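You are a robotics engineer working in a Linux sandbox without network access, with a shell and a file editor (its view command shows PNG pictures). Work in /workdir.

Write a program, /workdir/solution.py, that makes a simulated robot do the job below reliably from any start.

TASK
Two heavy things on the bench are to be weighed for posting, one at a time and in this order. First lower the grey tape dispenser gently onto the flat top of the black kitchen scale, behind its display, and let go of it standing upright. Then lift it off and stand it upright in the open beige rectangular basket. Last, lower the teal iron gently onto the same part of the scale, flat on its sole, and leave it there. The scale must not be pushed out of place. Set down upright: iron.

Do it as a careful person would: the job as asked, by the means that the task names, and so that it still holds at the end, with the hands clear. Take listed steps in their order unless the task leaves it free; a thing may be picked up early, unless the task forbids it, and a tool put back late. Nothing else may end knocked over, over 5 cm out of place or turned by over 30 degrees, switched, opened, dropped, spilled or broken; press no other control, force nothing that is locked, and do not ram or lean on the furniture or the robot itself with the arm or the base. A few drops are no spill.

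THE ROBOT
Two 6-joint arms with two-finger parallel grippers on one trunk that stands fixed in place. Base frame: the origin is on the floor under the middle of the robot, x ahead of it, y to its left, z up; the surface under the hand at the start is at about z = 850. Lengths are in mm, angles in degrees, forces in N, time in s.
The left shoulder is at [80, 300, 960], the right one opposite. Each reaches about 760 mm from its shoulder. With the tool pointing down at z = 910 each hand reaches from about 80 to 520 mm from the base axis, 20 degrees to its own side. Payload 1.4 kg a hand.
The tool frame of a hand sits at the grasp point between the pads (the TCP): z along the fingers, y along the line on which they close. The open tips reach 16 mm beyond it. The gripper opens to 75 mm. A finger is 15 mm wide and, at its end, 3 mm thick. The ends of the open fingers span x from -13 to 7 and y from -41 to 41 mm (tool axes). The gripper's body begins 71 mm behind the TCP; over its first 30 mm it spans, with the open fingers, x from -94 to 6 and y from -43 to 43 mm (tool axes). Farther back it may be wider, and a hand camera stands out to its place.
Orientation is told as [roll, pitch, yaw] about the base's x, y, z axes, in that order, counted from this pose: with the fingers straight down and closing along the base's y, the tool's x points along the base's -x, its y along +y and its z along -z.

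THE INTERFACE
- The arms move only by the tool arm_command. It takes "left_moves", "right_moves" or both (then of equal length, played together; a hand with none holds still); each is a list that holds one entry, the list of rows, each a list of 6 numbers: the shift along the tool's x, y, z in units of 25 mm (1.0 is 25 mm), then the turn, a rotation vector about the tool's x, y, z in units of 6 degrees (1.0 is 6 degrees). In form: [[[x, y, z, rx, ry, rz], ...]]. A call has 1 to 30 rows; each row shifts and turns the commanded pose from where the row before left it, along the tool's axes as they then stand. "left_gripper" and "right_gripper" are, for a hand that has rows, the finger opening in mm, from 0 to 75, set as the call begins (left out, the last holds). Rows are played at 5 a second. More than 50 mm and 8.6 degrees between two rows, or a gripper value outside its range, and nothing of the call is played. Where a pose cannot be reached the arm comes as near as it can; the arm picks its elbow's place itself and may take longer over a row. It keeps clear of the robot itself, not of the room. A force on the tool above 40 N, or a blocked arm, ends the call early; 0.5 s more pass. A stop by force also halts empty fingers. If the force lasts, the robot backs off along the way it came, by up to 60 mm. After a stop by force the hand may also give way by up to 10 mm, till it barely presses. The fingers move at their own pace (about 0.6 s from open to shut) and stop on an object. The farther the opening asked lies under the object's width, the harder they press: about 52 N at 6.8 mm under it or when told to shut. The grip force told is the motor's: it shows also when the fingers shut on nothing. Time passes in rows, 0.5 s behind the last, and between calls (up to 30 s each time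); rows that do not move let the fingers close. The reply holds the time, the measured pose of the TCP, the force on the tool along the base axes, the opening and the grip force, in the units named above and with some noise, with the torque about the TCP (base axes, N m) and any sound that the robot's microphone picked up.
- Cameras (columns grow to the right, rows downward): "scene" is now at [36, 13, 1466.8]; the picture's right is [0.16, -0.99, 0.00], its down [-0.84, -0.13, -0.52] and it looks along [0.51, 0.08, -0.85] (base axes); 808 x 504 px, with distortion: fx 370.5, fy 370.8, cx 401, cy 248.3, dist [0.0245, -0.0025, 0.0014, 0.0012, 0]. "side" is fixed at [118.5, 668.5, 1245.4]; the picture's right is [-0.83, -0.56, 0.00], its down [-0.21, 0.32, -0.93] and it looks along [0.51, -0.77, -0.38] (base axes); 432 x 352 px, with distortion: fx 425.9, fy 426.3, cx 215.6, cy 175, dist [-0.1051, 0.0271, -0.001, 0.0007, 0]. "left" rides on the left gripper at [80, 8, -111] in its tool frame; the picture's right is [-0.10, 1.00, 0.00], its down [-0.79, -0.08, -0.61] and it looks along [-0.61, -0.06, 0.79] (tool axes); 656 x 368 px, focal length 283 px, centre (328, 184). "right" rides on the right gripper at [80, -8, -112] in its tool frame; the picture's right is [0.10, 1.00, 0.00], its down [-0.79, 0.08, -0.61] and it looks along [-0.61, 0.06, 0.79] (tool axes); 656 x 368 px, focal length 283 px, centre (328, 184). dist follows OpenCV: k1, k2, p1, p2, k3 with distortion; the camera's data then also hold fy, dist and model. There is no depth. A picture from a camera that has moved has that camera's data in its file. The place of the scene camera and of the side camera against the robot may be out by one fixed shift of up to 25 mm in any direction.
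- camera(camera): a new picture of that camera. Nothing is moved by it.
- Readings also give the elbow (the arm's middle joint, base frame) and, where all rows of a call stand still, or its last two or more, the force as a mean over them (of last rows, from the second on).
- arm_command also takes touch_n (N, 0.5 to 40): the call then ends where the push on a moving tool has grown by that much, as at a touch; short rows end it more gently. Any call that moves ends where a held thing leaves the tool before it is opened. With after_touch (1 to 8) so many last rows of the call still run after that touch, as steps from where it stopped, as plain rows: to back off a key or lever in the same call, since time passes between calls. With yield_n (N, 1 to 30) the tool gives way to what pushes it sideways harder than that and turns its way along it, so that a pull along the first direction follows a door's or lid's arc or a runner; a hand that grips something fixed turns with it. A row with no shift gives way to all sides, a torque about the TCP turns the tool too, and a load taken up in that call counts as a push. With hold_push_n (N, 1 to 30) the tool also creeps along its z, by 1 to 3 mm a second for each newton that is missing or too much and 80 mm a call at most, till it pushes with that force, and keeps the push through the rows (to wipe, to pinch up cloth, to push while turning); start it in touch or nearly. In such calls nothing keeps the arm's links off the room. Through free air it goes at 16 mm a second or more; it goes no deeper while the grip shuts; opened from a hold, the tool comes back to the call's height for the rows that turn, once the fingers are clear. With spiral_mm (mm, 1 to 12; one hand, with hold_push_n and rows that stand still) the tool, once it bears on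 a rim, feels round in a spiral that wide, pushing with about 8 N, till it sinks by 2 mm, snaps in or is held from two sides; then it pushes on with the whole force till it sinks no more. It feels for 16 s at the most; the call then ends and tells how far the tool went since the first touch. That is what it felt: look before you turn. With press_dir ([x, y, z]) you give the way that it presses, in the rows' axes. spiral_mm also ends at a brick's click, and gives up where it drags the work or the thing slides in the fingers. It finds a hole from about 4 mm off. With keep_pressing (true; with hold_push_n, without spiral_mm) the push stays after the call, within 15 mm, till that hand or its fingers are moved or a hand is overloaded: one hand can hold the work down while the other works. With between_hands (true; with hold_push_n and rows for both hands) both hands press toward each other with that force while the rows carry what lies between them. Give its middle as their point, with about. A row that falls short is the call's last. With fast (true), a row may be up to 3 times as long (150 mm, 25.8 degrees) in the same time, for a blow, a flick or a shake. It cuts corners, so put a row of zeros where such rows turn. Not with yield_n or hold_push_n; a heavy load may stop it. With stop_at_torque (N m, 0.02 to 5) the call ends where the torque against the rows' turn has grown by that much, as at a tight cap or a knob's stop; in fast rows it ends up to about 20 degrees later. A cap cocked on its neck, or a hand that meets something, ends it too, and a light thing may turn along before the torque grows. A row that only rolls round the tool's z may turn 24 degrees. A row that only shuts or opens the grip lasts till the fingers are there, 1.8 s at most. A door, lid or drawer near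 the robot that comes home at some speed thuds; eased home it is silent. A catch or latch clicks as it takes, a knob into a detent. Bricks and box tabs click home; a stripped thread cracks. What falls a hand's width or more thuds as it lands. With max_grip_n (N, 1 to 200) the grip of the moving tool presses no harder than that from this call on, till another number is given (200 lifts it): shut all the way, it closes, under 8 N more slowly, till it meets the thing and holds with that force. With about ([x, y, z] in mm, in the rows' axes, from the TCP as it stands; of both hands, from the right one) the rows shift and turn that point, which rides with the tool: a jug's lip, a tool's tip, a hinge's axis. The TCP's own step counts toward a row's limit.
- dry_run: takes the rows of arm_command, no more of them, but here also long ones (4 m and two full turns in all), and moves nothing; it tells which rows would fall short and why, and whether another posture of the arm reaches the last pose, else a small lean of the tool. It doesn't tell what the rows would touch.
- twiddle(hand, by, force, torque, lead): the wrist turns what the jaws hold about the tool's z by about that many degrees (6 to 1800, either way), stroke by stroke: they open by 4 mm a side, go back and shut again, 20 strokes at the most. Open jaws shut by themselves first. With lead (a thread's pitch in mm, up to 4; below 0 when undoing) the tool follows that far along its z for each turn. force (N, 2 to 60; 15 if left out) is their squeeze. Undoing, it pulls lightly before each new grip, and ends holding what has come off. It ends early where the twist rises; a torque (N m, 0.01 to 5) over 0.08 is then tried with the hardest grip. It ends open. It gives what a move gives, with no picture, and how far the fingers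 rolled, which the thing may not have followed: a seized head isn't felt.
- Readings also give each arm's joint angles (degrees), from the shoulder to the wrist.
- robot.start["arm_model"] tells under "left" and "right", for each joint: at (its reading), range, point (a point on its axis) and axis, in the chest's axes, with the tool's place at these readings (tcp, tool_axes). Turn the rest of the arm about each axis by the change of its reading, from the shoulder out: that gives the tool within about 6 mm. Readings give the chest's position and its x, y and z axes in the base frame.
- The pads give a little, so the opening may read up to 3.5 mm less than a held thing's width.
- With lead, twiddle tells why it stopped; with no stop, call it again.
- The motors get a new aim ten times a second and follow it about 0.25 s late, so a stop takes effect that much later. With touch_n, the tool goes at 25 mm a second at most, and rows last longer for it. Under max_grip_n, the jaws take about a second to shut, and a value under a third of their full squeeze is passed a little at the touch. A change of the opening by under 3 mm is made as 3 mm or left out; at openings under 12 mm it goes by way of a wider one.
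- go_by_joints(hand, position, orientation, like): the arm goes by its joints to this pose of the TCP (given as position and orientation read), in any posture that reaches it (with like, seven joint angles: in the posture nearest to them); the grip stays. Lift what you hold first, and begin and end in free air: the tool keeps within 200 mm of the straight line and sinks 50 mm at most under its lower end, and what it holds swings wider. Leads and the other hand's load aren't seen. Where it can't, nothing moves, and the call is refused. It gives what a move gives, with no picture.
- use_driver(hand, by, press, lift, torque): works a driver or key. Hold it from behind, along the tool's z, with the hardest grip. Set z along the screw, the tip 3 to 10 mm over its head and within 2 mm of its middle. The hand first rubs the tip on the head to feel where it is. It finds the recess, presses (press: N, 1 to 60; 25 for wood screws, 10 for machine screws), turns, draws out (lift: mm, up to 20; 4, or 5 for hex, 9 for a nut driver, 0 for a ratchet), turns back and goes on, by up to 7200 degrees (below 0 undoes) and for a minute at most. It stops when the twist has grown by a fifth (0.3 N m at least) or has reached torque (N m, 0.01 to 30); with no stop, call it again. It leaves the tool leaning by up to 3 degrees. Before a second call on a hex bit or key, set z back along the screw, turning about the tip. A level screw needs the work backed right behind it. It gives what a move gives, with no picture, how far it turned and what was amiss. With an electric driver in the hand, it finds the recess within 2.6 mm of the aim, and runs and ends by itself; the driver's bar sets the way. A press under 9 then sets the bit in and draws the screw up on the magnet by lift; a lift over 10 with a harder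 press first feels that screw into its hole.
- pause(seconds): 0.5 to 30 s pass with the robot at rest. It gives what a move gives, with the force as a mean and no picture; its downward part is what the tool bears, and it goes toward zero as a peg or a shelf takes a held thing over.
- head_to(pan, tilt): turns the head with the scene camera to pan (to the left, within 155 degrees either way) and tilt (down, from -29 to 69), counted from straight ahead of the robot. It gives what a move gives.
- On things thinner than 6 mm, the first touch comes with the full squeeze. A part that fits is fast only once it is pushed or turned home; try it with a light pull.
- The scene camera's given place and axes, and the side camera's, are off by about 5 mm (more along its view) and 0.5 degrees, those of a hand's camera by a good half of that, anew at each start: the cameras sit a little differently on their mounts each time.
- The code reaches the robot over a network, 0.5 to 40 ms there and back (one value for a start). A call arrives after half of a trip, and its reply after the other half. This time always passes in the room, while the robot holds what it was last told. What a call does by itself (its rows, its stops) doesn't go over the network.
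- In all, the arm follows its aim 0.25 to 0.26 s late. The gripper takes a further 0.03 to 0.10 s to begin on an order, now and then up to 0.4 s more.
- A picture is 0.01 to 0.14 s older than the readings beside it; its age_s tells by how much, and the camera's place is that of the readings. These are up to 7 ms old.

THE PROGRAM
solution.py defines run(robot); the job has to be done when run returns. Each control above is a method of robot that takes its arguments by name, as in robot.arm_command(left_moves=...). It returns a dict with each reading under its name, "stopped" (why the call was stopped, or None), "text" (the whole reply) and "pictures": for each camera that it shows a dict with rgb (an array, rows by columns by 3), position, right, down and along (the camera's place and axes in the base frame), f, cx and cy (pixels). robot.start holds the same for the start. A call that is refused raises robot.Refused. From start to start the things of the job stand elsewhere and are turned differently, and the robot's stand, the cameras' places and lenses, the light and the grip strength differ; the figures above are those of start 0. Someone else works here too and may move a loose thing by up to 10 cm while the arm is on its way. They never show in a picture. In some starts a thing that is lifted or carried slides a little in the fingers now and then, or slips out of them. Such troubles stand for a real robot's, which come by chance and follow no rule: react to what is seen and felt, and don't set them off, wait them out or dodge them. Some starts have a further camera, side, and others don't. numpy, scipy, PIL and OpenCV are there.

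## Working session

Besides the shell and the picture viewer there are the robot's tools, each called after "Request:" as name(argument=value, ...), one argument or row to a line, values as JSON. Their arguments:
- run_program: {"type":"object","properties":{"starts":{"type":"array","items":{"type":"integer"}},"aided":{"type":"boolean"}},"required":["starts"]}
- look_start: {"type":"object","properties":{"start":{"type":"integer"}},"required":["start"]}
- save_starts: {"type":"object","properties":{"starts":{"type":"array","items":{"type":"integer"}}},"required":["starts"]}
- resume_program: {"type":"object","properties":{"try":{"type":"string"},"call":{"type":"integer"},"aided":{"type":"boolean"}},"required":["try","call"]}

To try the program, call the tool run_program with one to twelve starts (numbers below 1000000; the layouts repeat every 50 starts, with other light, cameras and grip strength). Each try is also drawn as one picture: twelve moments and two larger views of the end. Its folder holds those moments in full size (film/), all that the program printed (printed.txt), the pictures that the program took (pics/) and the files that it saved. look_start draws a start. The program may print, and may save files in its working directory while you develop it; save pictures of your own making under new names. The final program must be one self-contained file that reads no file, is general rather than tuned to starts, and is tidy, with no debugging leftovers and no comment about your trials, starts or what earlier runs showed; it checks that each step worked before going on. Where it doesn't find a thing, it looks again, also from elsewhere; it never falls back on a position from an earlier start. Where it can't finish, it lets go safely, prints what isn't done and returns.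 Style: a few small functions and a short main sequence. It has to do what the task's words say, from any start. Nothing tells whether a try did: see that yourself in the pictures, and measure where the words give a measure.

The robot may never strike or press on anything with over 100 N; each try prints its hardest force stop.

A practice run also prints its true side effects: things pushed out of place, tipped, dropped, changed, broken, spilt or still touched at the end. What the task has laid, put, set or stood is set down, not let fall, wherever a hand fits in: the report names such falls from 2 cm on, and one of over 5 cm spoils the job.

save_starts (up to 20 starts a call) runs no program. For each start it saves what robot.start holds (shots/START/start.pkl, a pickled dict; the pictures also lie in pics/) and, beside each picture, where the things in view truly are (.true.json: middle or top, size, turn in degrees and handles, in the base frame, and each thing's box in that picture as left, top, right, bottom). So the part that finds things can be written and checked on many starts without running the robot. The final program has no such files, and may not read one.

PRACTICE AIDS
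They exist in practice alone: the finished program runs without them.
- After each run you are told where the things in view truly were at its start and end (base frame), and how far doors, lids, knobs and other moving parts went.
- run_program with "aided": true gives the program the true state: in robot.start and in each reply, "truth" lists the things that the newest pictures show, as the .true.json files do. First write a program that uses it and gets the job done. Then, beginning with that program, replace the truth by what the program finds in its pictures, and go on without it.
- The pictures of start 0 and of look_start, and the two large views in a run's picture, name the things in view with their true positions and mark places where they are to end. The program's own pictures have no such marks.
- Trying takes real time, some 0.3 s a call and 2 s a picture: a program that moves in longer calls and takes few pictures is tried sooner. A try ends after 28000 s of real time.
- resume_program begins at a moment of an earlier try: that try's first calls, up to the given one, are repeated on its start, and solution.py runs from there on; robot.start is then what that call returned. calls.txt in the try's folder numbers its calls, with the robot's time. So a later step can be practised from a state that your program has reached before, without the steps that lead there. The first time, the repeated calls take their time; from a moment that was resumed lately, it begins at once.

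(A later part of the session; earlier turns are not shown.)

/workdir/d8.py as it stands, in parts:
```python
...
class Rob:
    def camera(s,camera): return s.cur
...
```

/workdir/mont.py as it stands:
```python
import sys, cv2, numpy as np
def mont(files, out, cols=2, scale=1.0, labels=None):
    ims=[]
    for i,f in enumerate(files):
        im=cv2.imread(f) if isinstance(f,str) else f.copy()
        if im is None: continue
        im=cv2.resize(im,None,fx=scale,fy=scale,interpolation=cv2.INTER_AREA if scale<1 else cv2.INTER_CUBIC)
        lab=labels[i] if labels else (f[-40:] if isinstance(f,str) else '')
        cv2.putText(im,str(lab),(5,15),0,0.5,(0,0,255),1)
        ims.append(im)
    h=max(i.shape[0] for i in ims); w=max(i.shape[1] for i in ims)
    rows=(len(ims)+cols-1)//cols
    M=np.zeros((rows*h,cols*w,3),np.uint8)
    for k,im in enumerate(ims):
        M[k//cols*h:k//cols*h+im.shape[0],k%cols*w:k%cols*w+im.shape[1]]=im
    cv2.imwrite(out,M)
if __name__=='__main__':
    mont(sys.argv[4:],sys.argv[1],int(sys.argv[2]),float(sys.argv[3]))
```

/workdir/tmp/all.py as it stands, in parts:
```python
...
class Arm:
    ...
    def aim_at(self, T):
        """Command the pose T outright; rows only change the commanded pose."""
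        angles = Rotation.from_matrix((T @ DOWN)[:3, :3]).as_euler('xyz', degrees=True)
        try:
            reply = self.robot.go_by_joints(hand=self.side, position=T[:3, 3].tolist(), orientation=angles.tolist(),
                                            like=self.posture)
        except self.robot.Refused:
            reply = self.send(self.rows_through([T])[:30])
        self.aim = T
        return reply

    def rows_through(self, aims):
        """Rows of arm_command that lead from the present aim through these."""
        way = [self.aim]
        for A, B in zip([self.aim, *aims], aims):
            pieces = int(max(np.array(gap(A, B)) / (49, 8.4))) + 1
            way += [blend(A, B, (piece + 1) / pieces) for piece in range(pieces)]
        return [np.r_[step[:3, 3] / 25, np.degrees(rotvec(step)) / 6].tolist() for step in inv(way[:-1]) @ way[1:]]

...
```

Request:
run_program(
  starts=[380156,715306,44211,629912,803513,157764,998017,271028,536687,461398],
)

```text
start 380156: the program ran to its end; ended at 273 s after 173 calls; force stops 0; side effects: none; picture: runs/058_start380156/film.png
truly, at the start (base frame, mm): tape dispenser middle [383.0, 255.0, 886.0], turned 136.0 degrees; kitchen scale pan top [478.0, 0.0, 868.0], turned -90.0 degrees; scrap basket top [769.0, 171.0, 856.0], turned 105.0 degrees; iron middle [620.0, -230.0, 926.0], turned 2.0 degrees; felt square middle [442.0, 438.0, 851.0], its own corners [[350.0, 548.0, 851.0], [331.0, 352.0, 851.0], [528.0, 332.0, 852.0], [548.0, 528.0, 851.0]], 100% lying open; kitchen scale tare button middle [374.0, -55.0, 869.0], slid to -0.0 (shut 0.0, open 2.0); iron heat dial middle [635.0, -230.0, 929.0], turned to 0.0 degrees (shut 0.0, open 270.0); linen square middle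 [715.0, 436.0, 851.0], its own corners [[606.0, 533.0, 852.0], [615.0, 338.0, 851.0], [812.0, 346.0, 853.0], [803.0, 540.0, 853.0]], 100% lying open; scrap basket middle [769.0, 171.0, 885.0], turned 105.0 degrees; kitchen scale middle [460.0, 0.0, 859.0], turned -90.0 degrees; tailors chalk drawer middle [536.0, 47.0, 688.0], slid to 0.0 (shut 0.0, open 382.0); drum carder crank middle [546.0, 720.0, 996.0], turned to 0.0 degrees (shut 0.0, open 360.0); big beads drawer middle [536.0, 47.0, 510.0], slid to 0.0 (shut 0.0, open 382.0)
truly, at the end (base frame, mm): tape dispenser middle [771.0, 176.0, 892.0], turned 141.0 degrees; kitchen scale pan top [478.0, 0.0, 868.0], turned -90.0 degrees; scrap basket top [769.0, 171.0, 856.0], turned 104.0 degrees; iron middle [475.0, 6.0, 944.0], turned 80.0 degrees; foil board middle [170.0, -650.0, 852.0], turned -180.0 degrees; felt square middle [442.0, 438.0, 851.0], its own corners [[350.0, 548.0, 851.0], [331.0, 352.0, 851.0], [528.0, 332.0, 852.0], [548.0, 528.0, 851.0]], 100% lying open; drum carder crank middle [546.0, 720.0, 996.0], turned to 0.0 degrees (shut 0.0, open 360.0); embossing mill bed middle [150.0, -850.0, 885.0], slid to 0.0 (shut 0.0, open 200.0); foil board middle [-70.0, -650.0, 852.0], turned -180.0 degrees; embossing mill pattern roll middle [50.0, -850.0, 916.0], turned to 0.0 degrees (shut 0.0, open 360.0)
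truly, parts that move: kitchen scale tare button slides from 0 (shut) to 2 (open) mm: -0 at the start, -0 to -0 on the way, -0 at the end; iron heat dial turns from 0 (shut) to 270 (open) degrees: 0 at the start, 0 to 0 on the way, 0 at the end; tailors chalk drawer slides from 0 (shut) to 382 (open) mm: 0 at the start, 0 to 0 on the way, 0 at the end; drum carder crank turns from 0 (shut) to 360 (open) degrees: 0 at the start, 0 to 0 on the way, 0 at the end; big beads drawer slides from 0 (shut) to 382 (open) mm: 0 at the start, 0 to 0 on the way, 0 at the end; embossing mill bed slides from 0 (shut) to 200 (open) mm: 0 at the start, 0 to 0 on the way, 0 at the end; embossing mill pattern roll turns from 0 (shut) to 360 (open) degrees: 0 at the start, 0 to 0 on the way, 0 at the end; drum carder drum turns from 0 (shut) to 360 (open) degrees: 0 at the start, 0 to 0 on the way, 0 at the end
Trouble: the iron is not where it was.

start 715306: the program ran to its end; ended at 207 s after 112 calls; force stops 0; side effects: scrap basket was pushed out of place; pink cloth was pushed out of place; tape is still touched; tape was dropped, not set down; tape dispenser was let fall 18 cm into its place; picture: runs/058_start715306/film.png
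truly, at the start (base frame, mm): tape dispenser middle [383.0, 255.0, 886.0], turned 136.0 degrees; kitchen scale pan top [478.0, 0.0, 868.0], turned -90.0 degrees; scrap basket top [769.0, 171.0, 856.0], turned 105.0 degrees; iron middle [620.0, -230.0, 926.0], turned 2.0 degrees; felt square middle [442.0, 438.0, 851.0], its own corners [[350.0, 548.0, 851.0], [331.0, 352.0, 851.0], [528.0, 332.0, 852.0], [548.0, 528.0, 851.0]], 100% lying open; kitchen scale tare button middle [374.0, -55.0, 869.0], slid to -0.0 (shut 0.0, open 2.0); iron heat dial middle [635.0, -230.0, 929.0], turned to 0.0 degrees (shut 0.0, open 270.0); linen square middle [715.0, 436.0, 851.0], its own corners [[606.0, 533.0, 852.0], [615.0, 338.0, 851.0], [812.0, 346.0, 853.0], [803.0, 540.0, 853.0]], 100% lying open; scrap basket middle [769.0, 171.0, 885.0], turned 105.0 degrees; kitchen scale middle [460.0, 0.0, 859.0], turned -90.0 degrees; tailors chalk drawer middle [536.0, 47.0, 688.0], slid to 0.0 (shut 0.0, open 382.0); foil board middle [170.0, -650.0, 852.0], turned -180.0 degrees; drum carder crank middle [546.0, 720.0, 996.0], turned to 0.0 degrees (shut 0.0, open 360.0)
truly, at the end (base frame, mm): tape dispenser middle [210.0, 187.0, 845.0], turned 123.0 degrees; kitchen scale pan top [478.0, 0.0, 868.0], turned -90.0 degrees; scrap basket top [551.0, 395.0, 856.0], turned 125.0 degrees; iron middle [620.0, -230.0, 926.0], turned 2.0 degrees; foil board middle [170.0, -650.0, 852.0], turned -180.0 degrees; felt square middle [407.0, 469.0, 857.0], its own corners [[332.0, 577.0, 851.0], [302.0, 382.0, 851.0], [423.0, 428.0, 862.0], [526.0, 535.0, 851.0]], 75% lying open; embossing mill crank middle [50.0, -733.0, 1001.0], turned to 0.0 degrees (shut 0.0, open 1080.0);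 drum carder crank middle [546.0, 720.0, 996.0], turned to 0.0 degrees (shut 0.0, open 360.0); scrap basket middle [551.0, 395.0, 885.0], turned 125.0 degrees; embossing mill bed middle [150.0, -850.0, 885.0], slid to 0.0 (shut 0.0, open 200.0); foil board middle [-70.0, -650.0, 852.0], turned -180.0 degrees; embossing mill pattern roll middle [50.0, -850.0, 916.0], turned to 0.0 degrees (shut 0.0, open 360.0)
truly, parts that move: kitchen scale tare button slides from 0 (shut) to 2 (open) mm: -0 at the start, -0 to -0 on the way, -0 at the end; iron heat dial turns from 0 (shut) to 270 (open) degrees: 0 at the start, 0 to 0 on the way, 0 at the end; tailors chalk drawer slides from 0 (shut) to 382 (open) mm: 0 at the start, 0 to 0 on the way, 0 at the end; drum carder crank turns from 0 (shut) to 360 (open) degrees: 0 at the start, 0 to 0 on the way, 0 at the end; embossing mill crank turns from 0 (shut) to 1080 (open) degrees: 0 at the start, 0 to 0 on the way, 0 at the end; embossing mill bed slides from 0 (shut) to 200 (open) mm: 0 at the start, 0 to 0 on the way, 0 at the end; embossing mill pattern roll turns from 0 (shut) to 360 (open) degrees: 0 at the start, 0 to 0 on the way, 0 at the end; big beads drawer slides from 0 (shut) to 382 (open) mm: 0 at the start, 0 to 0 on the way, 0 at the end
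Trouble: the dispenser was not found.
Not done: dispenser to the basket.
Not done: iron to the scale.

start 44211: the program ran to its end; ended at 313 s after 162 calls; force stops 0; side effects: none; picture: runs/058_start44211/film.png
truly, at the start (base frame, mm): tape dispenser middle [419.0, 150.0, 886.0], turned 13.0 degrees; kitchen scale pan top [478.0, 0.0, 868.0], turned -90.0 degrees; scrap basket top [683.0, 185.0, 856.0], turned -180.0 degrees; iron middle [398.0, -243.0, 926.0], turned 84.0 degrees; iron heat dial middle [400.0, -228.0, 929.0], turned to 0.0 degrees (shut 0.0, open 270.0); felt square middle [442.0, 438.0, 851.0], its own corners [[350.0, 548.0, 851.0], [331.0, 352.0, 851.0], [528.0, 332.0, 852.0], [548.0, 528.0, 851.0]], 100% lying open; kitchen scale tare button middle [374.0, -55.0, 869.0], slid to -0.0 (shut 0.0, open 2.0); kitchen scale middle [460.0, 0.0, 859.0], turned -90.0 degrees; scrap basket middle [683.0, 185.0, 885.0], turned -180.0 degrees; linen square middle [715.0, 436.0, 851.0], its own corners [[606.0, 533.0, 852.0], [615.0, 338.0, 851.0], [812.0, 346.0, 853.0], [803.0, 540.0, 853.0]], 100% lying open; tailors chalk drawer middle [536.0, 47.0, 688.0], slid to 0.0 (shut 0.0, open 382.0)
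truly, at the end (base frame, mm): tape dispenser middle [657.0, 188.0, 892.0], turned 0.0 degrees; scrap basket top [674.0, 185.0, 856.0], turned 180.0 degrees; iron middle [482.0, 5.0, 944.0], turned 90.0 degrees; foil board middle [170.0, -650.0, 852.0], turned -180.0 degrees; felt square middle [442.0, 438.0, 851.0], its own corners [[350.0, 548.0, 851.0], [331.0, 352.0, 851.0], [528.0, 332.0, 852.0], [548.0, 528.0, 851.0]], 100% lying open; drum carder crank middle [546.0, 720.0, 996.0], turned to 0.0 degrees (shut 0.0, open 360.0); embossing mill bed middle [150.0, -850.0, 885.0], slid to 0.0 (shut 0.0, open 200.0)
truly, parts that move: iron heat dial turns from 0 (shut) to 270 (open) degrees: 0 at the start, 0 to 0 on the way, 0 at the end; kitchen scale tare button slides from 0 (shut) to 2 (open) mm: -0 at the start, -0 to -0 on the way, -0 at the end; tailors chalk drawer slides from 0 (shut) to 382 (open) mm: 0 at the start, 0 to 0 on the way, 0 at the end; drum carder crank turns from 0 (shut) to 360 (open) degrees: 0 at the start, 0 to 0 on the way, 0 at the end; big beads drawer slides from 0 (shut) to 382 (open) mm: 0 at the start, 0 to 0 on the way, 0 at the end; embossing mill bed slides from 0 (shut) to 200 (open) mm: 0 at the start, 0 to 0 on the way, 0 at the end
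Trouble: the dispenser is not where it was.
Trouble: the held thing left the tool.
Trouble: the dispenser is not in the hand.

start 629912: the program ran to its end; ended at 313 s after 179 calls; force stops 0; side effects: none; picture: runs/058_start629912/film.png
truly, at the start (base frame, mm): tape dispenser middle [446.0, 57.0, 886.0], turned -32.0 degrees; kitchen scale pan top [478.0, -150.0, 868.0], turned -90.0 degrees; scrap basket top [712.0, -31.0, 856.0], turned -62.0 degrees; iron middle [613.0, -395.0, 926.0], turned 92.0 degrees; felt square middle [442.0, 288.0, 851.0], its own corners [[350.0, 398.0, 851.0], [331.0, 202.0, 851.0], [528.0, 182.0, 852.0], [548.0, 378.0, 851.0]], 100% lying open; kitchen scale tare button middle [374.0, -205.0, 869.0], slid to -0.0 (shut 0.0, open 2.0); kitchen scale middle [460.0, -150.0, 859.0], turned -90.0 degrees; iron heat dial middle [612.0, -380.0, 929.0], turned to 0.0 degrees (shut 0.0, open 270.0); tailors chalk drawer middle [536.0, -103.0, 688.0], slid to 0.0 (shut 0.0, open 382.0); linen square middle [715.0, 286.0, 851.0], its own corners [[606.0, 383.0, 852.0], [615.0, 188.0, 851.0], [812.0, 196.0, 853.0], [803.0, 390.0, 853.0]], 100% lying open; drum carder crank middle [546.0, 570.0, 996.0], turned to 0.0 degrees (shut 0.0, open 360.0); drum carder drum middle [650.0, 570.0, 960.0], turned to 0.0 degrees (shut 0.0, open 360.0); scrap basket middle [712.0, -31.0, 885.0], turned -62.0 degrees; big beads drawer middle [536.0, -103.0, 510.0], slid to 0.0 (shut 0.0, open 382.0)
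truly, at the end (base frame, mm): tape dispenser middle [719.0, -29.0, 892.0], turned 143.0 degrees; iron middle [483.0, -149.0, 944.0], turned 92.0 degrees; drum carder crank middle [546.0, 570.0, 996.0], turned to 0.0 degrees (shut 0.0, open 360.0); foil board middle [170.0, -800.0, 852.0], turned -180.0 degrees; felt square middle [442.0, 288.0, 851.0], its own corners [[350.0, 398.0, 851.0], [331.0, 202.0, 851.0], [528.0, 182.0, 852.0], [548.0, 378.0, 851.0]], 100% lying open; kitchen scale tare button middle [374.0, -205.0, 869.0], slid to -0.0 (shut 0.0, open 2.0); wool feed board middle [470.0, 770.0, 862.0], turned -90.0 degrees; drum carder drum middle [650.0, 570.0, 960.0], turned to 0.0 degrees (shut 0.0, open 360.0); embossing mill crank middle [50.0, -883.0, 1001.0], turned to 0.0 degrees (shut 0.0, open 1080.0)
truly, parts that move: kitchen scale tare button slides from 0 (shut) to 2 (open) mm: -0 at the start, -0 to -0 on the way, -0 at the end; iron heat dial turns from 0 (shut) to 270 (open) degrees: 0 at the start, 0 to 0 on the way, 0 at the end; tailors chalk drawer slides from 0 (shut) to 382 (open) mm: 0 at the start, 0 to 0 on the way, 0 at the end; drum carder crank turns from 0 (shut) to 360 (open) degrees: 0 at the start, 0 to 0 on the way, 0 at the end; drum carder drum turns from 0 (shut) to 360 (open) degrees: 0 at the start, 0 to 0 on the way, 0 at the end; big beads drawer slides from 0 (shut) to 382 (open) mm: 0 at the start, 0 to 0 on the way, 0 at the end; embossing mill crank turns from 0 (shut) to 1080 (open) degrees: 0 at the start, 0 to 0 on the way, 0 at the end

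start 803513: the program ran to its end; ended at 251 s after 173 calls; force stops 0; side effects: none; picture: runs/058_start803513/film.png
truly, at the start (base frame, mm): tape dispenser middle [458.0, 205.0, 886.0], turned -119.0 degrees; kitchen scale pan top [578.0, 0.0, 868.0], turned -90.0 degrees; scrap basket top [731.0, 204.0, 856.0], turned 170.0 degrees; iron middle [501.0, -294.0, 926.0], turned 148.0 degrees; iron heat dial middle [488.0, -286.0, 929.0], turned to 0.0 degrees (shut 0.0, open 270.0); felt square middle [542.0, 438.0, 851.0], its own corners [[450.0, 548.0, 851.0], [431.0, 352.0, 851.0], [628.0, 332.0, 852.0], [648.0, 528.0, 851.0]], 100% lying open; kitchen scale middle [560.0, 0.0, 859.0], turned -90.0 degrees; scrap basket middle [731.0, 204.0, 885.0], turned 170.0 degrees; kitchen scale tare button middle [474.0, -55.0, 869.0], slid to -0.0 (shut 0.0, open 2.0); tailors chalk drawer middle [636.0, 47.0, 688.0], slid to 0.0 (shut 0.0, open 382.0); embossing mill crank middle [150.0, -733.0, 1001.0], turned to 0.0 degrees (shut 0.0, open 1080.0); foil board middle [30.0, -650.0, 852.0], turned -180.0 degrees; linen square middle [815.0, 436.0, 851.0], its own corners [[706.0, 533.0, 852.0], [715.0, 338.0, 851.0], [912.0, 346.0, 853.0], [903.0, 540.0, 853.0]], 100% lying open
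truly, at the end (base frame, mm): tape dispenser middle [734.0, 201.0, 892.0], turned 169.0 degrees; iron middle [566.0, -6.0, 944.0], turned -96.0 degrees; embossing mill crank middle [150.0, -733.0, 1001.0], turned to 0.0 degrees (shut 0.0, open 1080.0); foil board middle [270.0, -650.0, 852.0], turned -180.0 degrees; foil board middle [30.0, -650.0, 852.0], turned -180.0 degrees; embossing mill pattern roll middle [150.0, -850.0, 916.0], turned to 0.0 degrees (shut 0.0, open 360.0); embossing mill bed middle [250.0, -850.0, 885.0], slid to 0.0 (shut 0.0, open 200.0); felt square middle [542.0, 438.0, 851.0], its own corners [[450.0, 548.0, 851.0], [431.0, 352.0, 851.0], [628.0, 332.0, 852.0], [648.0, 528.0, 851.0]], 100% lying open
truly, parts that move: iron heat dial turns from 0 (shut) to 270 (open) degrees: 0 at the start, 0 to 0 on the way, 0 at the end; kitchen scale tare button slides from 0 (shut) to 2 (open) mm: -0 at the start, -0 to -0 on the way, -0 at the end; tailors chalk drawer slides from 0 (shut) to 382 (open) mm: 0 at the start, 0 to 0 on the way, 0 at the end; embossing mill crank turns from 0 (shut) to 1080 (open) degrees: 0 at the start, 0 to 0 on the way, 0 at the end; embossing mill pattern roll turns from 0 (shut) to 360 (open) degrees: 0 at the start, 0 to 0 on the way, 0 at the end; big beads drawer slides from 0 (shut) to 382 (open) mm: 0 at the start, 0 to 0 on the way, 0 at the end; embossing mill bed slides from 0 (shut) to 200 (open) mm: 0 at the start, 0 to 0 on the way, 0 at the end

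start 157764: the program ran to its end; ended at 240 s after 148 calls; force stops 0; side effects: none; picture: runs/058_start157764/film.png
truly, at the start (base frame, mm): tape dispenser middle [356.0, 38.0, 886.0], turned 179.0 degrees; kitchen scale pan top [478.0, -150.0, 868.0], turned -90.0 degrees; scrap basket top [686.0, 43.0, 856.0], turned 175.0 degrees; iron middle [530.0, -468.0, 926.0], turned -104.0 degrees; felt square middle [442.0, 288.0, 851.0], its own corners [[350.0, 398.0, 851.0], [331.0, 202.0, 851.0], [528.0, 182.0, 852.0], [548.0, 378.0, 851.0]], 100% lying open; kitchen scale tare button middle [374.0, -205.0, 869.0], slid to -0.0 (shut 0.0, open 2.0); kitchen scale middle [460.0, -150.0, 859.0], turned -90.0 degrees; iron heat dial middle [526.0, -483.0, 929.0], turned to 0.0 degrees (shut 0.0, open 270.0); tailors chalk drawer middle [536.0, -103.0, 688.0], slid to 0.0 (shut 0.0, open 382.0); linen square middle [715.0, 286.0, 851.0], its own corners [[606.0, 383.0, 852.0], [615.0, 188.0, 851.0], [812.0, 196.0, 853.0], [803.0, 390.0, 853.0]], 100% lying open; drum carder crank middle [546.0, 570.0, 996.0], turned to 0.0 degrees (shut 0.0, open 360.0); drum carder drum middle [650.0, 570.0, 960.0], turned to 0.0 degrees (shut 0.0, open 360.0); scrap basket middle [686.0, 43.0, 885.0], turned 175.0 degrees; big beads drawer middle [536.0, -103.0, 510.0], slid to 0.0 (shut 0.0, open 382.0)
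truly, at the end (base frame, mm): tape dispenser middle [691.0, 40.0, 892.0], turned 175.0 degrees; kitchen scale pan top [478.0, -150.0, 868.0], turned -90.0 degrees; iron middle [479.0, -150.0, 944.0], turned -91.0 degrees; drum carder crank middle [546.0, 570.0, 996.0], turned to 0.0 degrees (shut 0.0, open 360.0); foil board middle [170.0, -800.0, 852.0], turned -180.0 degrees; felt square middle [442.0, 288.0, 851.0], its own corners [[350.0, 398.0, 851.0], [331.0, 202.0, 851.0], [528.0, 182.0, 852.0], [548.0, 378.0, 851.0]], 100% lying open; wool feed board middle [470.0, 770.0, 862.0], turned -90.0 degrees; kitchen scale tare button middle [374.0, -205.0, 869.0], slid to -0.0 (shut 0.0, open 2.0); drum carder drum middle [650.0, 570.0, 960.0], turned to 0.0 degrees (shut 0.0, open 360.0); iron heat dial middle [479.0, -165.0, 947.0], turned to 0.0 degrees (shut 0.0, open 270.0)
truly, parts that move: kitchen scale tare button slides from 0 (shut) to 2 (open) mm: -0 at the start, -0 to -0 on the way, -0 at the end; iron heat dial turns from 0 (shut) to 270 (open) degrees: 0 at the start, 0 to 0 on the way, 0 at the end; tailors chalk drawer slides from 0 (shut) to 382 (open) mm: 0 at the start, 0 to 0 on the way, 0 at the end; drum carder crank turns from 0 (shut) to 360 (open) degrees: 0 at the start, 0 to 0 on the way, 0 at the end; drum carder drum turns from 0 (shut) to 360 (open) degrees: 0 at the start, 0 to 0 on the way, 0 at the end; big beads drawer slides from 0 (shut) to 382 (open) mm: 0 at the start, 0 to 0 on the way, 0 at the end; embossing mill crank turns from 0 (shut) to 1080 (open) degrees: 0 at the start, 0 to 0 on the way, 0 at the end

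start 998017: the program ran to its end; ended at 253 s after 165 calls; force stops 0; side effects: none; picture: runs/058_start998017/film.png
truly, at the start (base frame, mm): tape dispenser middle [455.0, 143.0, 886.0], turned -177.0 degrees; kitchen scale pan top [528.0, -100.0, 868.0], turned -90.0 degrees; scrap basket top [753.0, 114.0, 856.0], turned 92.0 degrees; iron middle [585.0, -406.0, 926.0], turned -28.0 degrees; felt square middle [492.0, 338.0, 851.0], its own corners [[400.0, 448.0, 851.0], [381.0, 252.0, 851.0], [578.0, 232.0, 852.0], [598.0, 428.0, 851.0]], 100% lying open; kitchen scale tare button middle [424.0, -155.0, 869.0], slid to -0.0 (shut 0.0, open 2.0); kitchen scale middle [510.0, -100.0, 859.0], turned -90.0 degrees; iron heat dial middle [598.0, -413.0, 929.0], turned to 0.0 degrees (shut 0.0, open 270.0); tailors chalk drawer middle [586.0, -53.0, 688.0], slid to 0.0 (shut 0.0, open 382.0); linen square middle [765.0, 336.0, 851.0], its own corners [[656.0, 433.0, 852.0], [665.0, 238.0, 851.0], [862.0, 246.0, 853.0], [853.0, 440.0, 853.0]], 100% lying open; drum carder crank middle [596.0, 620.0, 996.0], turned to 0.0 degrees (shut 0.0, open 360.0); scrap basket middle [753.0, 114.0, 885.0], turned 92.0 degrees; drum carder drum middle [700.0, 620.0, 960.0], turned to 0.0 degrees (shut 0.0, open 360.0)
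truly, at the end (base frame, mm): tape dispenser middle [753.0, 128.0, 892.0], turned 134.0 degrees; kitchen scale pan top [528.0, -100.0, 868.0], turned -90.0 degrees; scrap basket top [753.0, 114.0, 856.0], turned 92.0 degrees; iron middle [531.0, -94.0, 944.0], turned 83.0 degrees; foil board middle [220.0, -750.0, 852.0], turned -180.0 degrees; embossing mill crank middle [100.0, -833.0, 1001.0], turned to 0.0 degrees (shut 0.0, open 1080.0); drum carder crank middle [596.0, 620.0, 996.0], turned to 0.0 degrees (shut 0.0, open 360.0); felt square middle [492.0, 338.0, 851.0], its own corners [[400.0, 448.0, 851.0], [381.0, 252.0, 851.0], [578.0, 232.0, 852.0], [598.0, 428.0, 851.0]], 100% lying open
truly, parts that move: kitchen scale tare button slides from 0 (shut) to 2 (open) mm: -0 at the start, -0 to -0 on the way, -0 at the end; iron heat dial turns from 0 (shut) to 270 (open) degrees: 0 at the start, 0 to 0 on the way, 0 at the end; tailors chalk drawer slides from 0 (shut) to 382 (open) mm: 0 at the start, 0 to 0 on the way, 0 at the end; drum carder crank turns from 0 (shut) to 360 (open) degrees: 0 at the start, 0 to 0 on the way, 0 at the end; drum carder drum turns from 0 (shut) to 360 (open) degrees: 0 at the start, 0 to 0 on the way, 0 at the end; big beads drawer slides from 0 (shut) to 382 (open) mm: 0 at the start, 0 to 0 on the way, 0 at the end; embossing mill crank turns from 0 (shut) to 1080 (open) degrees: 0 at the start, 0 to 0 on the way, 0 at the end

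start 271028: the program ran to its end; ended at 261 s after 165 calls; force stops 0; side effects: none; picture: runs/058_start271028/film.png
truly, at the start (base frame, mm): tape dispenser middle [390.0, 128.0, 886.0], turned 65.0 degrees; kitchen scale pan top [478.0, -100.0, 868.0], turned -90.0 degrees; scrap basket top [772.0, 81.0, 856.0], turned 158.0 degrees; iron middle [611.0, -426.0, 926.0], turned 123.0 degrees; felt square middle [442.0, 338.0, 851.0], its own corners [[350.0, 448.0, 851.0], [331.0, 252.0, 851.0], [528.0, 232.0, 852.0], [548.0, 428.0, 851.0]], 100% lying open; kitchen scale tare button middle [374.0, -155.0, 869.0], slid to -0.0 (shut 0.0, open 2.0); kitchen scale middle [460.0, -100.0, 859.0], turned -90.0 degrees; iron heat dial middle [603.0, -413.0, 929.0], turned to 0.0 degrees (shut 0.0, open 270.0); linen square middle [715.0, 336.0, 851.0], its own corners [[606.0, 433.0, 852.0], [615.0, 238.0, 851.0], [812.0, 246.0, 853.0], [803.0, 440.0, 853.0]], 100% lying open; tailors chalk drawer middle [536.0, -53.0, 688.0], slid to 0.0 (shut 0.0, open 382.0); drum carder drum middle [650.0, 620.0, 960.0], turned to 0.0 degrees (shut 0.0, open 360.0); scrap basket middle [772.0, 81.0, 885.0], turned 158.0 degrees
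truly, at the end (base frame, mm): tape dispenser middle [773.0, 77.0, 892.0], turned 158.0 degrees; iron middle [482.0, -114.0, 944.0], turned -96.0 degrees; drum carder crank middle [546.0, 620.0, 996.0], turned to 0.0 degrees (shut 0.0, open 360.0); foil board middle [170.0, -750.0, 852.0], turned -180.0 degrees; felt square middle [442.0, 338.0, 851.0], its own corners [[350.0, 448.0, 851.0], [331.0, 252.0, 851.0], [528.0, 232.0, 852.0], [548.0, 428.0, 851.0]], 100% lying open; drum carder drum middle [650.0, 620.0, 960.0], turned to 0.0 degrees (shut 0.0, open 360.0); kitchen scale tare button middle [374.0, -155.0, 869.0], slid to -0.0 (shut 0.0, open 2.0)
truly, parts that move: kitchen scale tare button slides from 0 (shut) to 2 (open) mm: -0 at the start, -0 to -0 on the way, -0 at the end; iron heat dial turns from 0 (shut) to 270 (open) degrees: 0 at the start, 0 to 0 on the way, 0 at the end; tailors chalk drawer slides from 0 (shut) to 382 (open) mm: 0 at the start, 0 to 0 on the way, 0 at the end; drum carder drum turns from 0 (shut) to 360 (open) degrees: 0 at the start, 0 to 0 on the way, 0 at the end; drum carder crank turns from 0 (shut) to 360 (open) degrees: 0 at the start, 0 to 0 on the way, 0 at the end; big beads drawer slides from 0 (shut) to 382 (open) mm: 0 at the start, 0 to 0 on the way, 0 at the end; embossing mill crank turns from 0 (shut) to 1080 (open) degrees: 0 at the start, 0 to 0 on the way, 0 at the end

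start 536687: the program ran to its end; ended at 234 s after 141 calls; force stops 0; side effects: none; picture: runs/058_start536687/film.png
truly, at the start (base frame, mm): tape dispenser middle [437.0, 187.0, 886.0], turned -178.0 degrees; kitchen scale pan top [478.0, 0.0, 868.0], turned -90.0 degrees; scrap basket top [727.0, 189.0, 856.0], turned -58.0 degrees; iron middle [507.0, -267.0, 926.0], turned -161.0 degrees; felt square middle [442.0, 438.0, 851.0], its own corners [[350.0, 548.0, 851.0], [331.0, 352.0, 851.0], [528.0, 332.0, 852.0], [548.0, 528.0, 851.0]], 100% lying open; foil board middle [170.0, -650.0, 852.0], turned -180.0 degrees; iron heat dial middle [493.0, -272.0, 929.0], turned to 0.0 degrees (shut 0.0, open 270.0); kitchen scale middle [460.0, 0.0, 859.0], turned -90.0 degrees; kitchen scale tare button middle [374.0, -55.0, 869.0], slid to -0.0 (shut 0.0, open 2.0)
truly, at the end (base frame, mm): tape dispenser middle [733.0, 196.0, 892.0], turned 140.0 degrees; kitchen scale pan top [478.0, 0.0, 868.0], turned -90.0 degrees; scrap basket top [727.0, 189.0, 856.0], turned -58.0 degrees; iron middle [479.0, -18.0, 944.0], turned -94.0 degrees; foil board middle [170.0, -650.0, 852.0], turned -180.0 degrees; felt square middle [442.0, 438.0, 851.0], its own corners [[350.0, 548.0, 851.0], [331.0, 352.0, 851.0], [528.0, 332.0, 852.0], [548.0, 528.0, 851.0]], 100% lying open; drum carder crank middle [546.0, 720.0, 996.0], turned to 0.0 degrees (shut 0.0, open 360.0); embossing mill bed middle [150.0, -850.0, 885.0], slid to 0.0 (shut 0.0, open 200.0); embossing mill pattern roll middle [50.0, -850.0, 916.0], turned to 0.0 degrees (shut 0.0, open 360.0)
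truly, parts that move: iron heat dial turns from 0 (shut) to 270 (open) degrees: 0 at the start, 0 to 0 on the way, 0 at the end; kitchen scale tare button slides from 0 (shut) to 2 (open) mm: -0 at the start, -0 to -0 on the way, -0 at the end; drum carder crank turns from 0 (shut) to 360 (open) degrees: 0 at the start, 0 to 0 on the way, 0 at the end; tailors chalk drawer slides from 0 (shut) to 382 (open) mm: 0 at the start, 0 to 0 on the way, 0 at the end; big beads drawer slides from 0 (shut) to 382 (open) mm: 0 at the start, 0 to 0 on the way, 0 at the end; drum carder drum turns from 0 (shut) to 360 (open) degrees: 0 at the start, 0 to 0 on the way, 0 at the end; embossing mill bed slides from 0 (shut) to 200 (open) mm: 0 at the start, 0 to 0 on the way, 0 at the end; embossing mill pattern roll turns from 0 (shut) to 360 (open) degrees: 0 at the start, 0 to 0 on the way, 0 at the end

start 461398: the program ran to its end; ended at 275 s after 173 calls; force stops 0; side effects: none; picture: runs/058_start461398/film.png
truly, at the start (base frame, mm): tape dispenser middle [407.0, 225.0, 886.0], turned 69.0 degrees; kitchen scale pan top [478.0, 0.0, 868.0], turned -90.0 degrees; scrap basket top [773.0, 146.0, 856.0], turned 113.0 degrees; iron middle [543.0, -295.0, 926.0], turned 39.0 degrees; felt square middle [442.0, 438.0, 851.0], its own corners [[350.0, 548.0, 851.0], [331.0, 352.0, 851.0], [528.0, 332.0, 852.0], [548.0, 528.0, 851.0]], 100% lying open; iron heat dial middle [555.0, -285.0, 929.0], turned to 0.0 degrees (shut 0.0, open 270.0); kitchen scale tare button middle [374.0, -55.0, 869.0], slid to -0.0 (shut 0.0, open 2.0); kitchen scale middle [460.0, 0.0, 859.0], turned -90.0 degrees; tailors chalk drawer middle [536.0, 47.0,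 688.0], slid to 0.0 (shut 0.0, open 382.0); linen square middle [715.0, 436.0, 851.0], its own corners [[606.0, 533.0, 852.0], [615.0, 338.0, 851.0], [812.0, 346.0, 853.0], [803.0, 540.0, 853.0]], 100% lying open
truly, at the end (base frame, mm): tape dispenser middle [771.0, 149.0, 892.0], turned 142.0 degrees; scrap basket top [773.0, 146.0, 856.0], turned 113.0 degrees; iron middle [475.0, 10.0, 944.0], turned 79.0 degrees; foil board middle [170.0, -650.0, 852.0], turned -180.0 degrees; felt square middle [442.0, 438.0, 851.0], its own corners [[350.0, 548.0, 851.0], [331.0, 352.0, 851.0], [528.0, 332.0, 852.0], [548.0, 528.0, 851.0]], 100% lying open; drum carder crank middle [546.0, 720.0, 996.0], turned to 0.0 degrees (shut 0.0, open 360.0); embossing mill bed middle [150.0, -850.0, 885.0], slid to 0.0 (shut 0.0, open 200.0); embossing mill pattern roll middle [50.0, -850.0, 916.0], turned to 0.0 degrees (shut 0.0, open 360.0)
truly, parts that move: iron heat dial turns from 0 (shut) to 270 (open) degrees: 0 at the start, 0 to 0 on the way, 0 at the end; kitchen scale tare button slides from 0 (shut) to 2 (open) mm: -0 at the start, -0 to -0 on the way, -0 at the end; tailors chalk drawer slides from 0 (shut) to 382 (open) mm: 0 at the start, 0 to 0 on the way, 0 at the end; drum carder crank turns from 0 (shut) to 360 (open) degrees: 0 at the start, 0 to 0 on the way, 0 at the end; big beads drawer slides from 0 (shut) to 382 (open) mm: 0 at the start, 0 to 0 on the way, 0 at the end; drum carder drum turns from 0 (shut) to 360 (open) degrees: 0 at the start, 0 to 0 on the way, 0 at the end; embossing mill crank turns from 0 (shut) to 1080 (open) degrees: 0 at the start, 0 to 0 on the way, 0 at the end; embossing mill bed slides from 0 (shut) to 200 (open) mm: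 0 at the start, 0 to 0 on the way, 0 at the end
Trouble: the held thing left the tool.
Trouble: the iron is not in the hand.
```

View /workdir/runs/058_start715306/film.png

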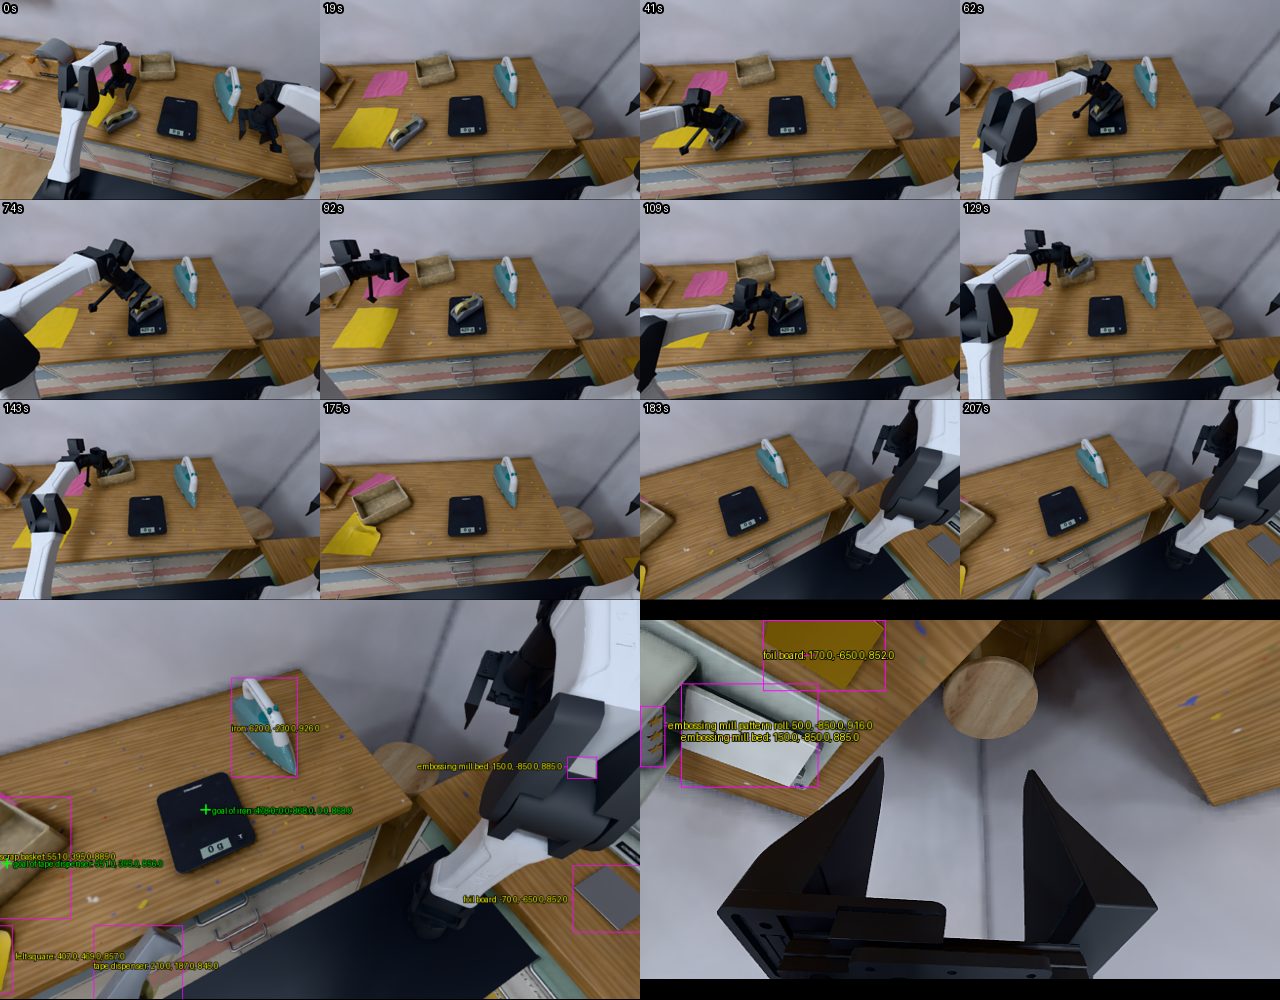

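```bash
cd /workdir && cat runs/058_start715306/calls.txt | tr '\n' ';' | sed 's/arm_command/A/g; s/go_by_joints/J/g; s/camera/C/g; s/ s / /g' | cut -d';' -f30-; ls runs/058_start715306/pics | grep png | tr '\n' ' '
```

```text
30 74.0 A;31 76.3 A;32 82.5 A;33 83.2 J;34 84.2 head_to;35 84.2 C;36 92.3 A;37 92.3 C;38 94.7 A;39 94.7 C;40 98.9 A;41 99.0 C;42 103.0 A;43 103.1 C;44 109.1 A;45 110.8 A;46 112.6 A;47 114.1 A;48 114.1 C;49 115.5 J;50 116.3 J;51 117.0 J;52 117.7 J;53 118.4 J;54 119.2 J;55 119.9 J;56 120.6 J;57 120.6 C;58 122.1 J;59 122.9 J;60 123.6 J;61 124.4 J;62 125.2 J;63 125.9 J;64 126.8 J;65 127.5 J;66 128.3 J;67 129.2 J;68 130.0 J;69 130.8 J;70 131.6 J;71 132.4 J;72 133.1 J;73 133.9 J;74 133.9 C;75 135.2 J;76 135.9 J;77 136.7 J;78 137.4 J;79 138.2 J;80 138.9 J;81 139.7 J;82 140.4 J;83 141.2 J;84 141.9 J;85 142.6 J;86 143.4 J;87 144.1 J;88 144.8 J;89 145.6 J;90 146.3 J;91 147.0 J;92 149.6 A;93 150.7 A;94 158.1 A;95 162.8 A;96 166.6 A;97 172.7 A;98 173.9 J;99 174.9 head_to;100 174.9 C;101 179.3 head_to;102 179.3 C;103 183.2 head_to;104 183.2 C;105 189.8 A;106 189.8 C;107 194.5 A;108 195.3 J;109 201.6 A;110 201.6 C;111 206.2 A;112 206.9 J;
000_left.png 000_right.png 000_scene.png 000_side.png 010_scene.png 013_left.png 015_left.png 021_left.png 025_left.png 028_left.png 045_scene.png 048_left.png 050_left.png 053_left.png 055_left.png 061_left.png 071_left.png 090_left.png 120_scene.png 122_scene.png 124_scene.png 126_left.png 131_right.png 
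```

```bash
cd /workdir && python mont.py tmp/m.png 2 0.8 runs/058_start715306/pics/{061,090,126}_left.png runs/058_start715306/film/08*; cat > solution.py <<'E'
def run(robot):
    s = robot.start
    print(s['text'][:900])
    robot.camera(camera='left')
    robot.camera(camera='scene')
E
```

```text
(no output)
```

Request:
resume_program(
  try="058_start715306",
  call=94,
)

```text
start 715306: the program ran to its end; ended at 158 s after 2 calls; force stops 0; side effects: tape is still touched; picture: runs/059_start715306/film.png
truly, at the start (base frame, mm): tape dispenser middle [383.0, 255.0, 886.0], turned 136.0 degrees; kitchen scale pan top [478.0, 0.0, 868.0], turned -90.0 degrees; scrap basket top [769.0, 171.0, 856.0], turned 105.0 degrees; iron middle [620.0, -230.0, 926.0], turned 2.0 degrees; felt square middle [442.0, 438.0, 851.0], its own corners [[350.0, 548.0, 851.0], [331.0, 352.0, 851.0], [528.0, 332.0, 852.0], [548.0, 528.0, 851.0]], 100% lying open; kitchen scale tare button middle [374.0, -55.0, 869.0], slid to -0.0 (shut 0.0, open 2.0); iron heat dial middle [635.0, -230.0, 929.0], turned to 0.0 degrees (shut 0.0, open 270.0); linen square middle [715.0, 436.0, 851.0], its own corners [[606.0, 533.0, 852.0], [615.0, 338.0, 851.0], [812.0, 346.0, 853.0], [803.0, 540.0, 853.0]], 100% lying open; scrap basket middle [769.0, 171.0, 885.0], turned 105.0 degrees; kitchen scale middle [460.0, 0.0, 859.0], turned -90.0 degrees; tailors chalk drawer middle [536.0, 47.0, 688.0], slid to 0.0 (shut 0.0, open 382.0); foil board middle [170.0, -650.0, 852.0], turned -180.0 degrees; drum carder crank middle [546.0, 720.0, 996.0], turned to 0.0 degrees (shut 0.0, open 360.0)
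truly, at the end (base frame, mm): tape dispenser middle [770.0, 175.0, 892.0], turned 141.0 degrees; kitchen scale pan top [478.0, 0.0, 868.0], turned -90.0 degrees; scrap basket top [769.0, 171.0, 856.0], turned 105.0 degrees; iron middle [620.0, -230.0, 926.0], turned 2.0 degrees; scrap basket middle [769.0, 171.0, 885.0], turned 105.0 degrees; linen square middle [715.0, 436.0, 851.0], its own corners [[606.0, 533.0, 852.0], [615.0, 338.0, 851.0], [812.0, 346.0, 853.0], [803.0, 540.0, 853.0]], 100% lying open; foil board middle [170.0, -650.0, 852.0], turned -180.0 degrees; embossing mill crank middle [50.0, -733.0, 1001.0], turned to 0.0 degrees (shut 0.0, open 1080.0); tailors chalk drawer middle [536.0, 47.0, 688.0], slid to 0.0 (shut 0.0, open 382.0); kitchen scale middle [460.0, 0.0, 859.0], turned -90.0 degrees; felt square middle [442.0, 438.0, 851.0], its own corners [[350.0, 548.0, 851.0], [331.0, 352.0, 851.0], [528.0, 332.0, 852.0], [548.0, 528.0, 851.0]], 100% lying open; embossing mill bed middle [150.0, -850.0, 885.0], slid to 0.0 (shut 0.0, open 200.0); foil board middle [-70.0, -650.0, 852.0], turned -180.0 degrees; embossing mill pattern roll middle [50.0, -850.0, 916.0], turned to 0.0 degrees (shut 0.0, open 360.0); iron heat dial middle [635.0, -230.0, 929.0], turned to 0.0 degrees (shut 0.0, open 270.0)
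truly, parts that move: kitchen scale tare button slides from 0 (shut) to 2 (open) mm: -0 at the start, -0 to -0 on the way, -0 at the end; iron heat dial turns from 0 (shut) to 270 (open) degrees: 0 at the start, 0 to 0 on the way, 0 at the end; tailors chalk drawer slides from 0 (shut) to 382 (open) mm: 0 at the start, 0 to 0 on the way, 0 at the end; drum carder crank turns from 0 (shut) to 360 (open) degrees: 0 at the start, 0 to 0 on the way, 0 at the end; embossing mill crank turns from 0 (shut) to 1080 (open) degrees: 0 at the start, 0 to 0 on the way, 0 at the end; embossing mill bed slides from 0 (shut) to 200 (open) mm: 0 at the start, 0 to 0 on the way, 0 at the end; big beads drawer slides from 0 (shut) to 382 (open) mm: 0 at the start, 0 to 0 on the way, 0 at the end; drum carder drum turns from 0 (shut) to 360 (open) degrees: 0 at the start, 0 to 0 on the way, 0 at the end
t: 158.1
left_position: [745.0, 190.3, 922.5]
left_orientation: [-2.7, -65.5, -34.9]
left_ft_force: [7.4, -0.1, 0.0]
left_mean force: [-0.15, 0.13, 0.05]
left_moment: [-0.02, 0.02, -0.1]
left_width: 28.6
left_gripper_force: 0.1
left_joint angles: [2.7, 67.7, 0.0, 34.4, 17.0, 58.4, -15.0]
left_elbow: [324.0, 288.1, 1059.9]
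right_position: [249.5, -519.7, 1080.3]
right_orientation: [-0.3, -20.0, -49.9]
right_ft_force: [-0.1, 1.2, -0.9]
right_mean force: [-0.16, 0.28, -0.03]
right_moment: [-0.02, 0.01, 0.0]
right_width: 75.0
right_gripper_force: 0.0
right_joint angles: [-49.0, -0.7, 0.0, 81.8, 78.9, 90.6, 0.8]
right_elbow: [71.0, -313.0, 1223.9]
left joints allow a turn about the tool's z of: [100.0, -20.0]
chest position: [-0.0, 0.2, 960.0]
chest axes: [[1.0, 0.0, 0.0], [0.0, 1.0, 0.0], [0.0, 0.0, 1.0]]
head pan, tilt: [-4.9, 49.9]
```

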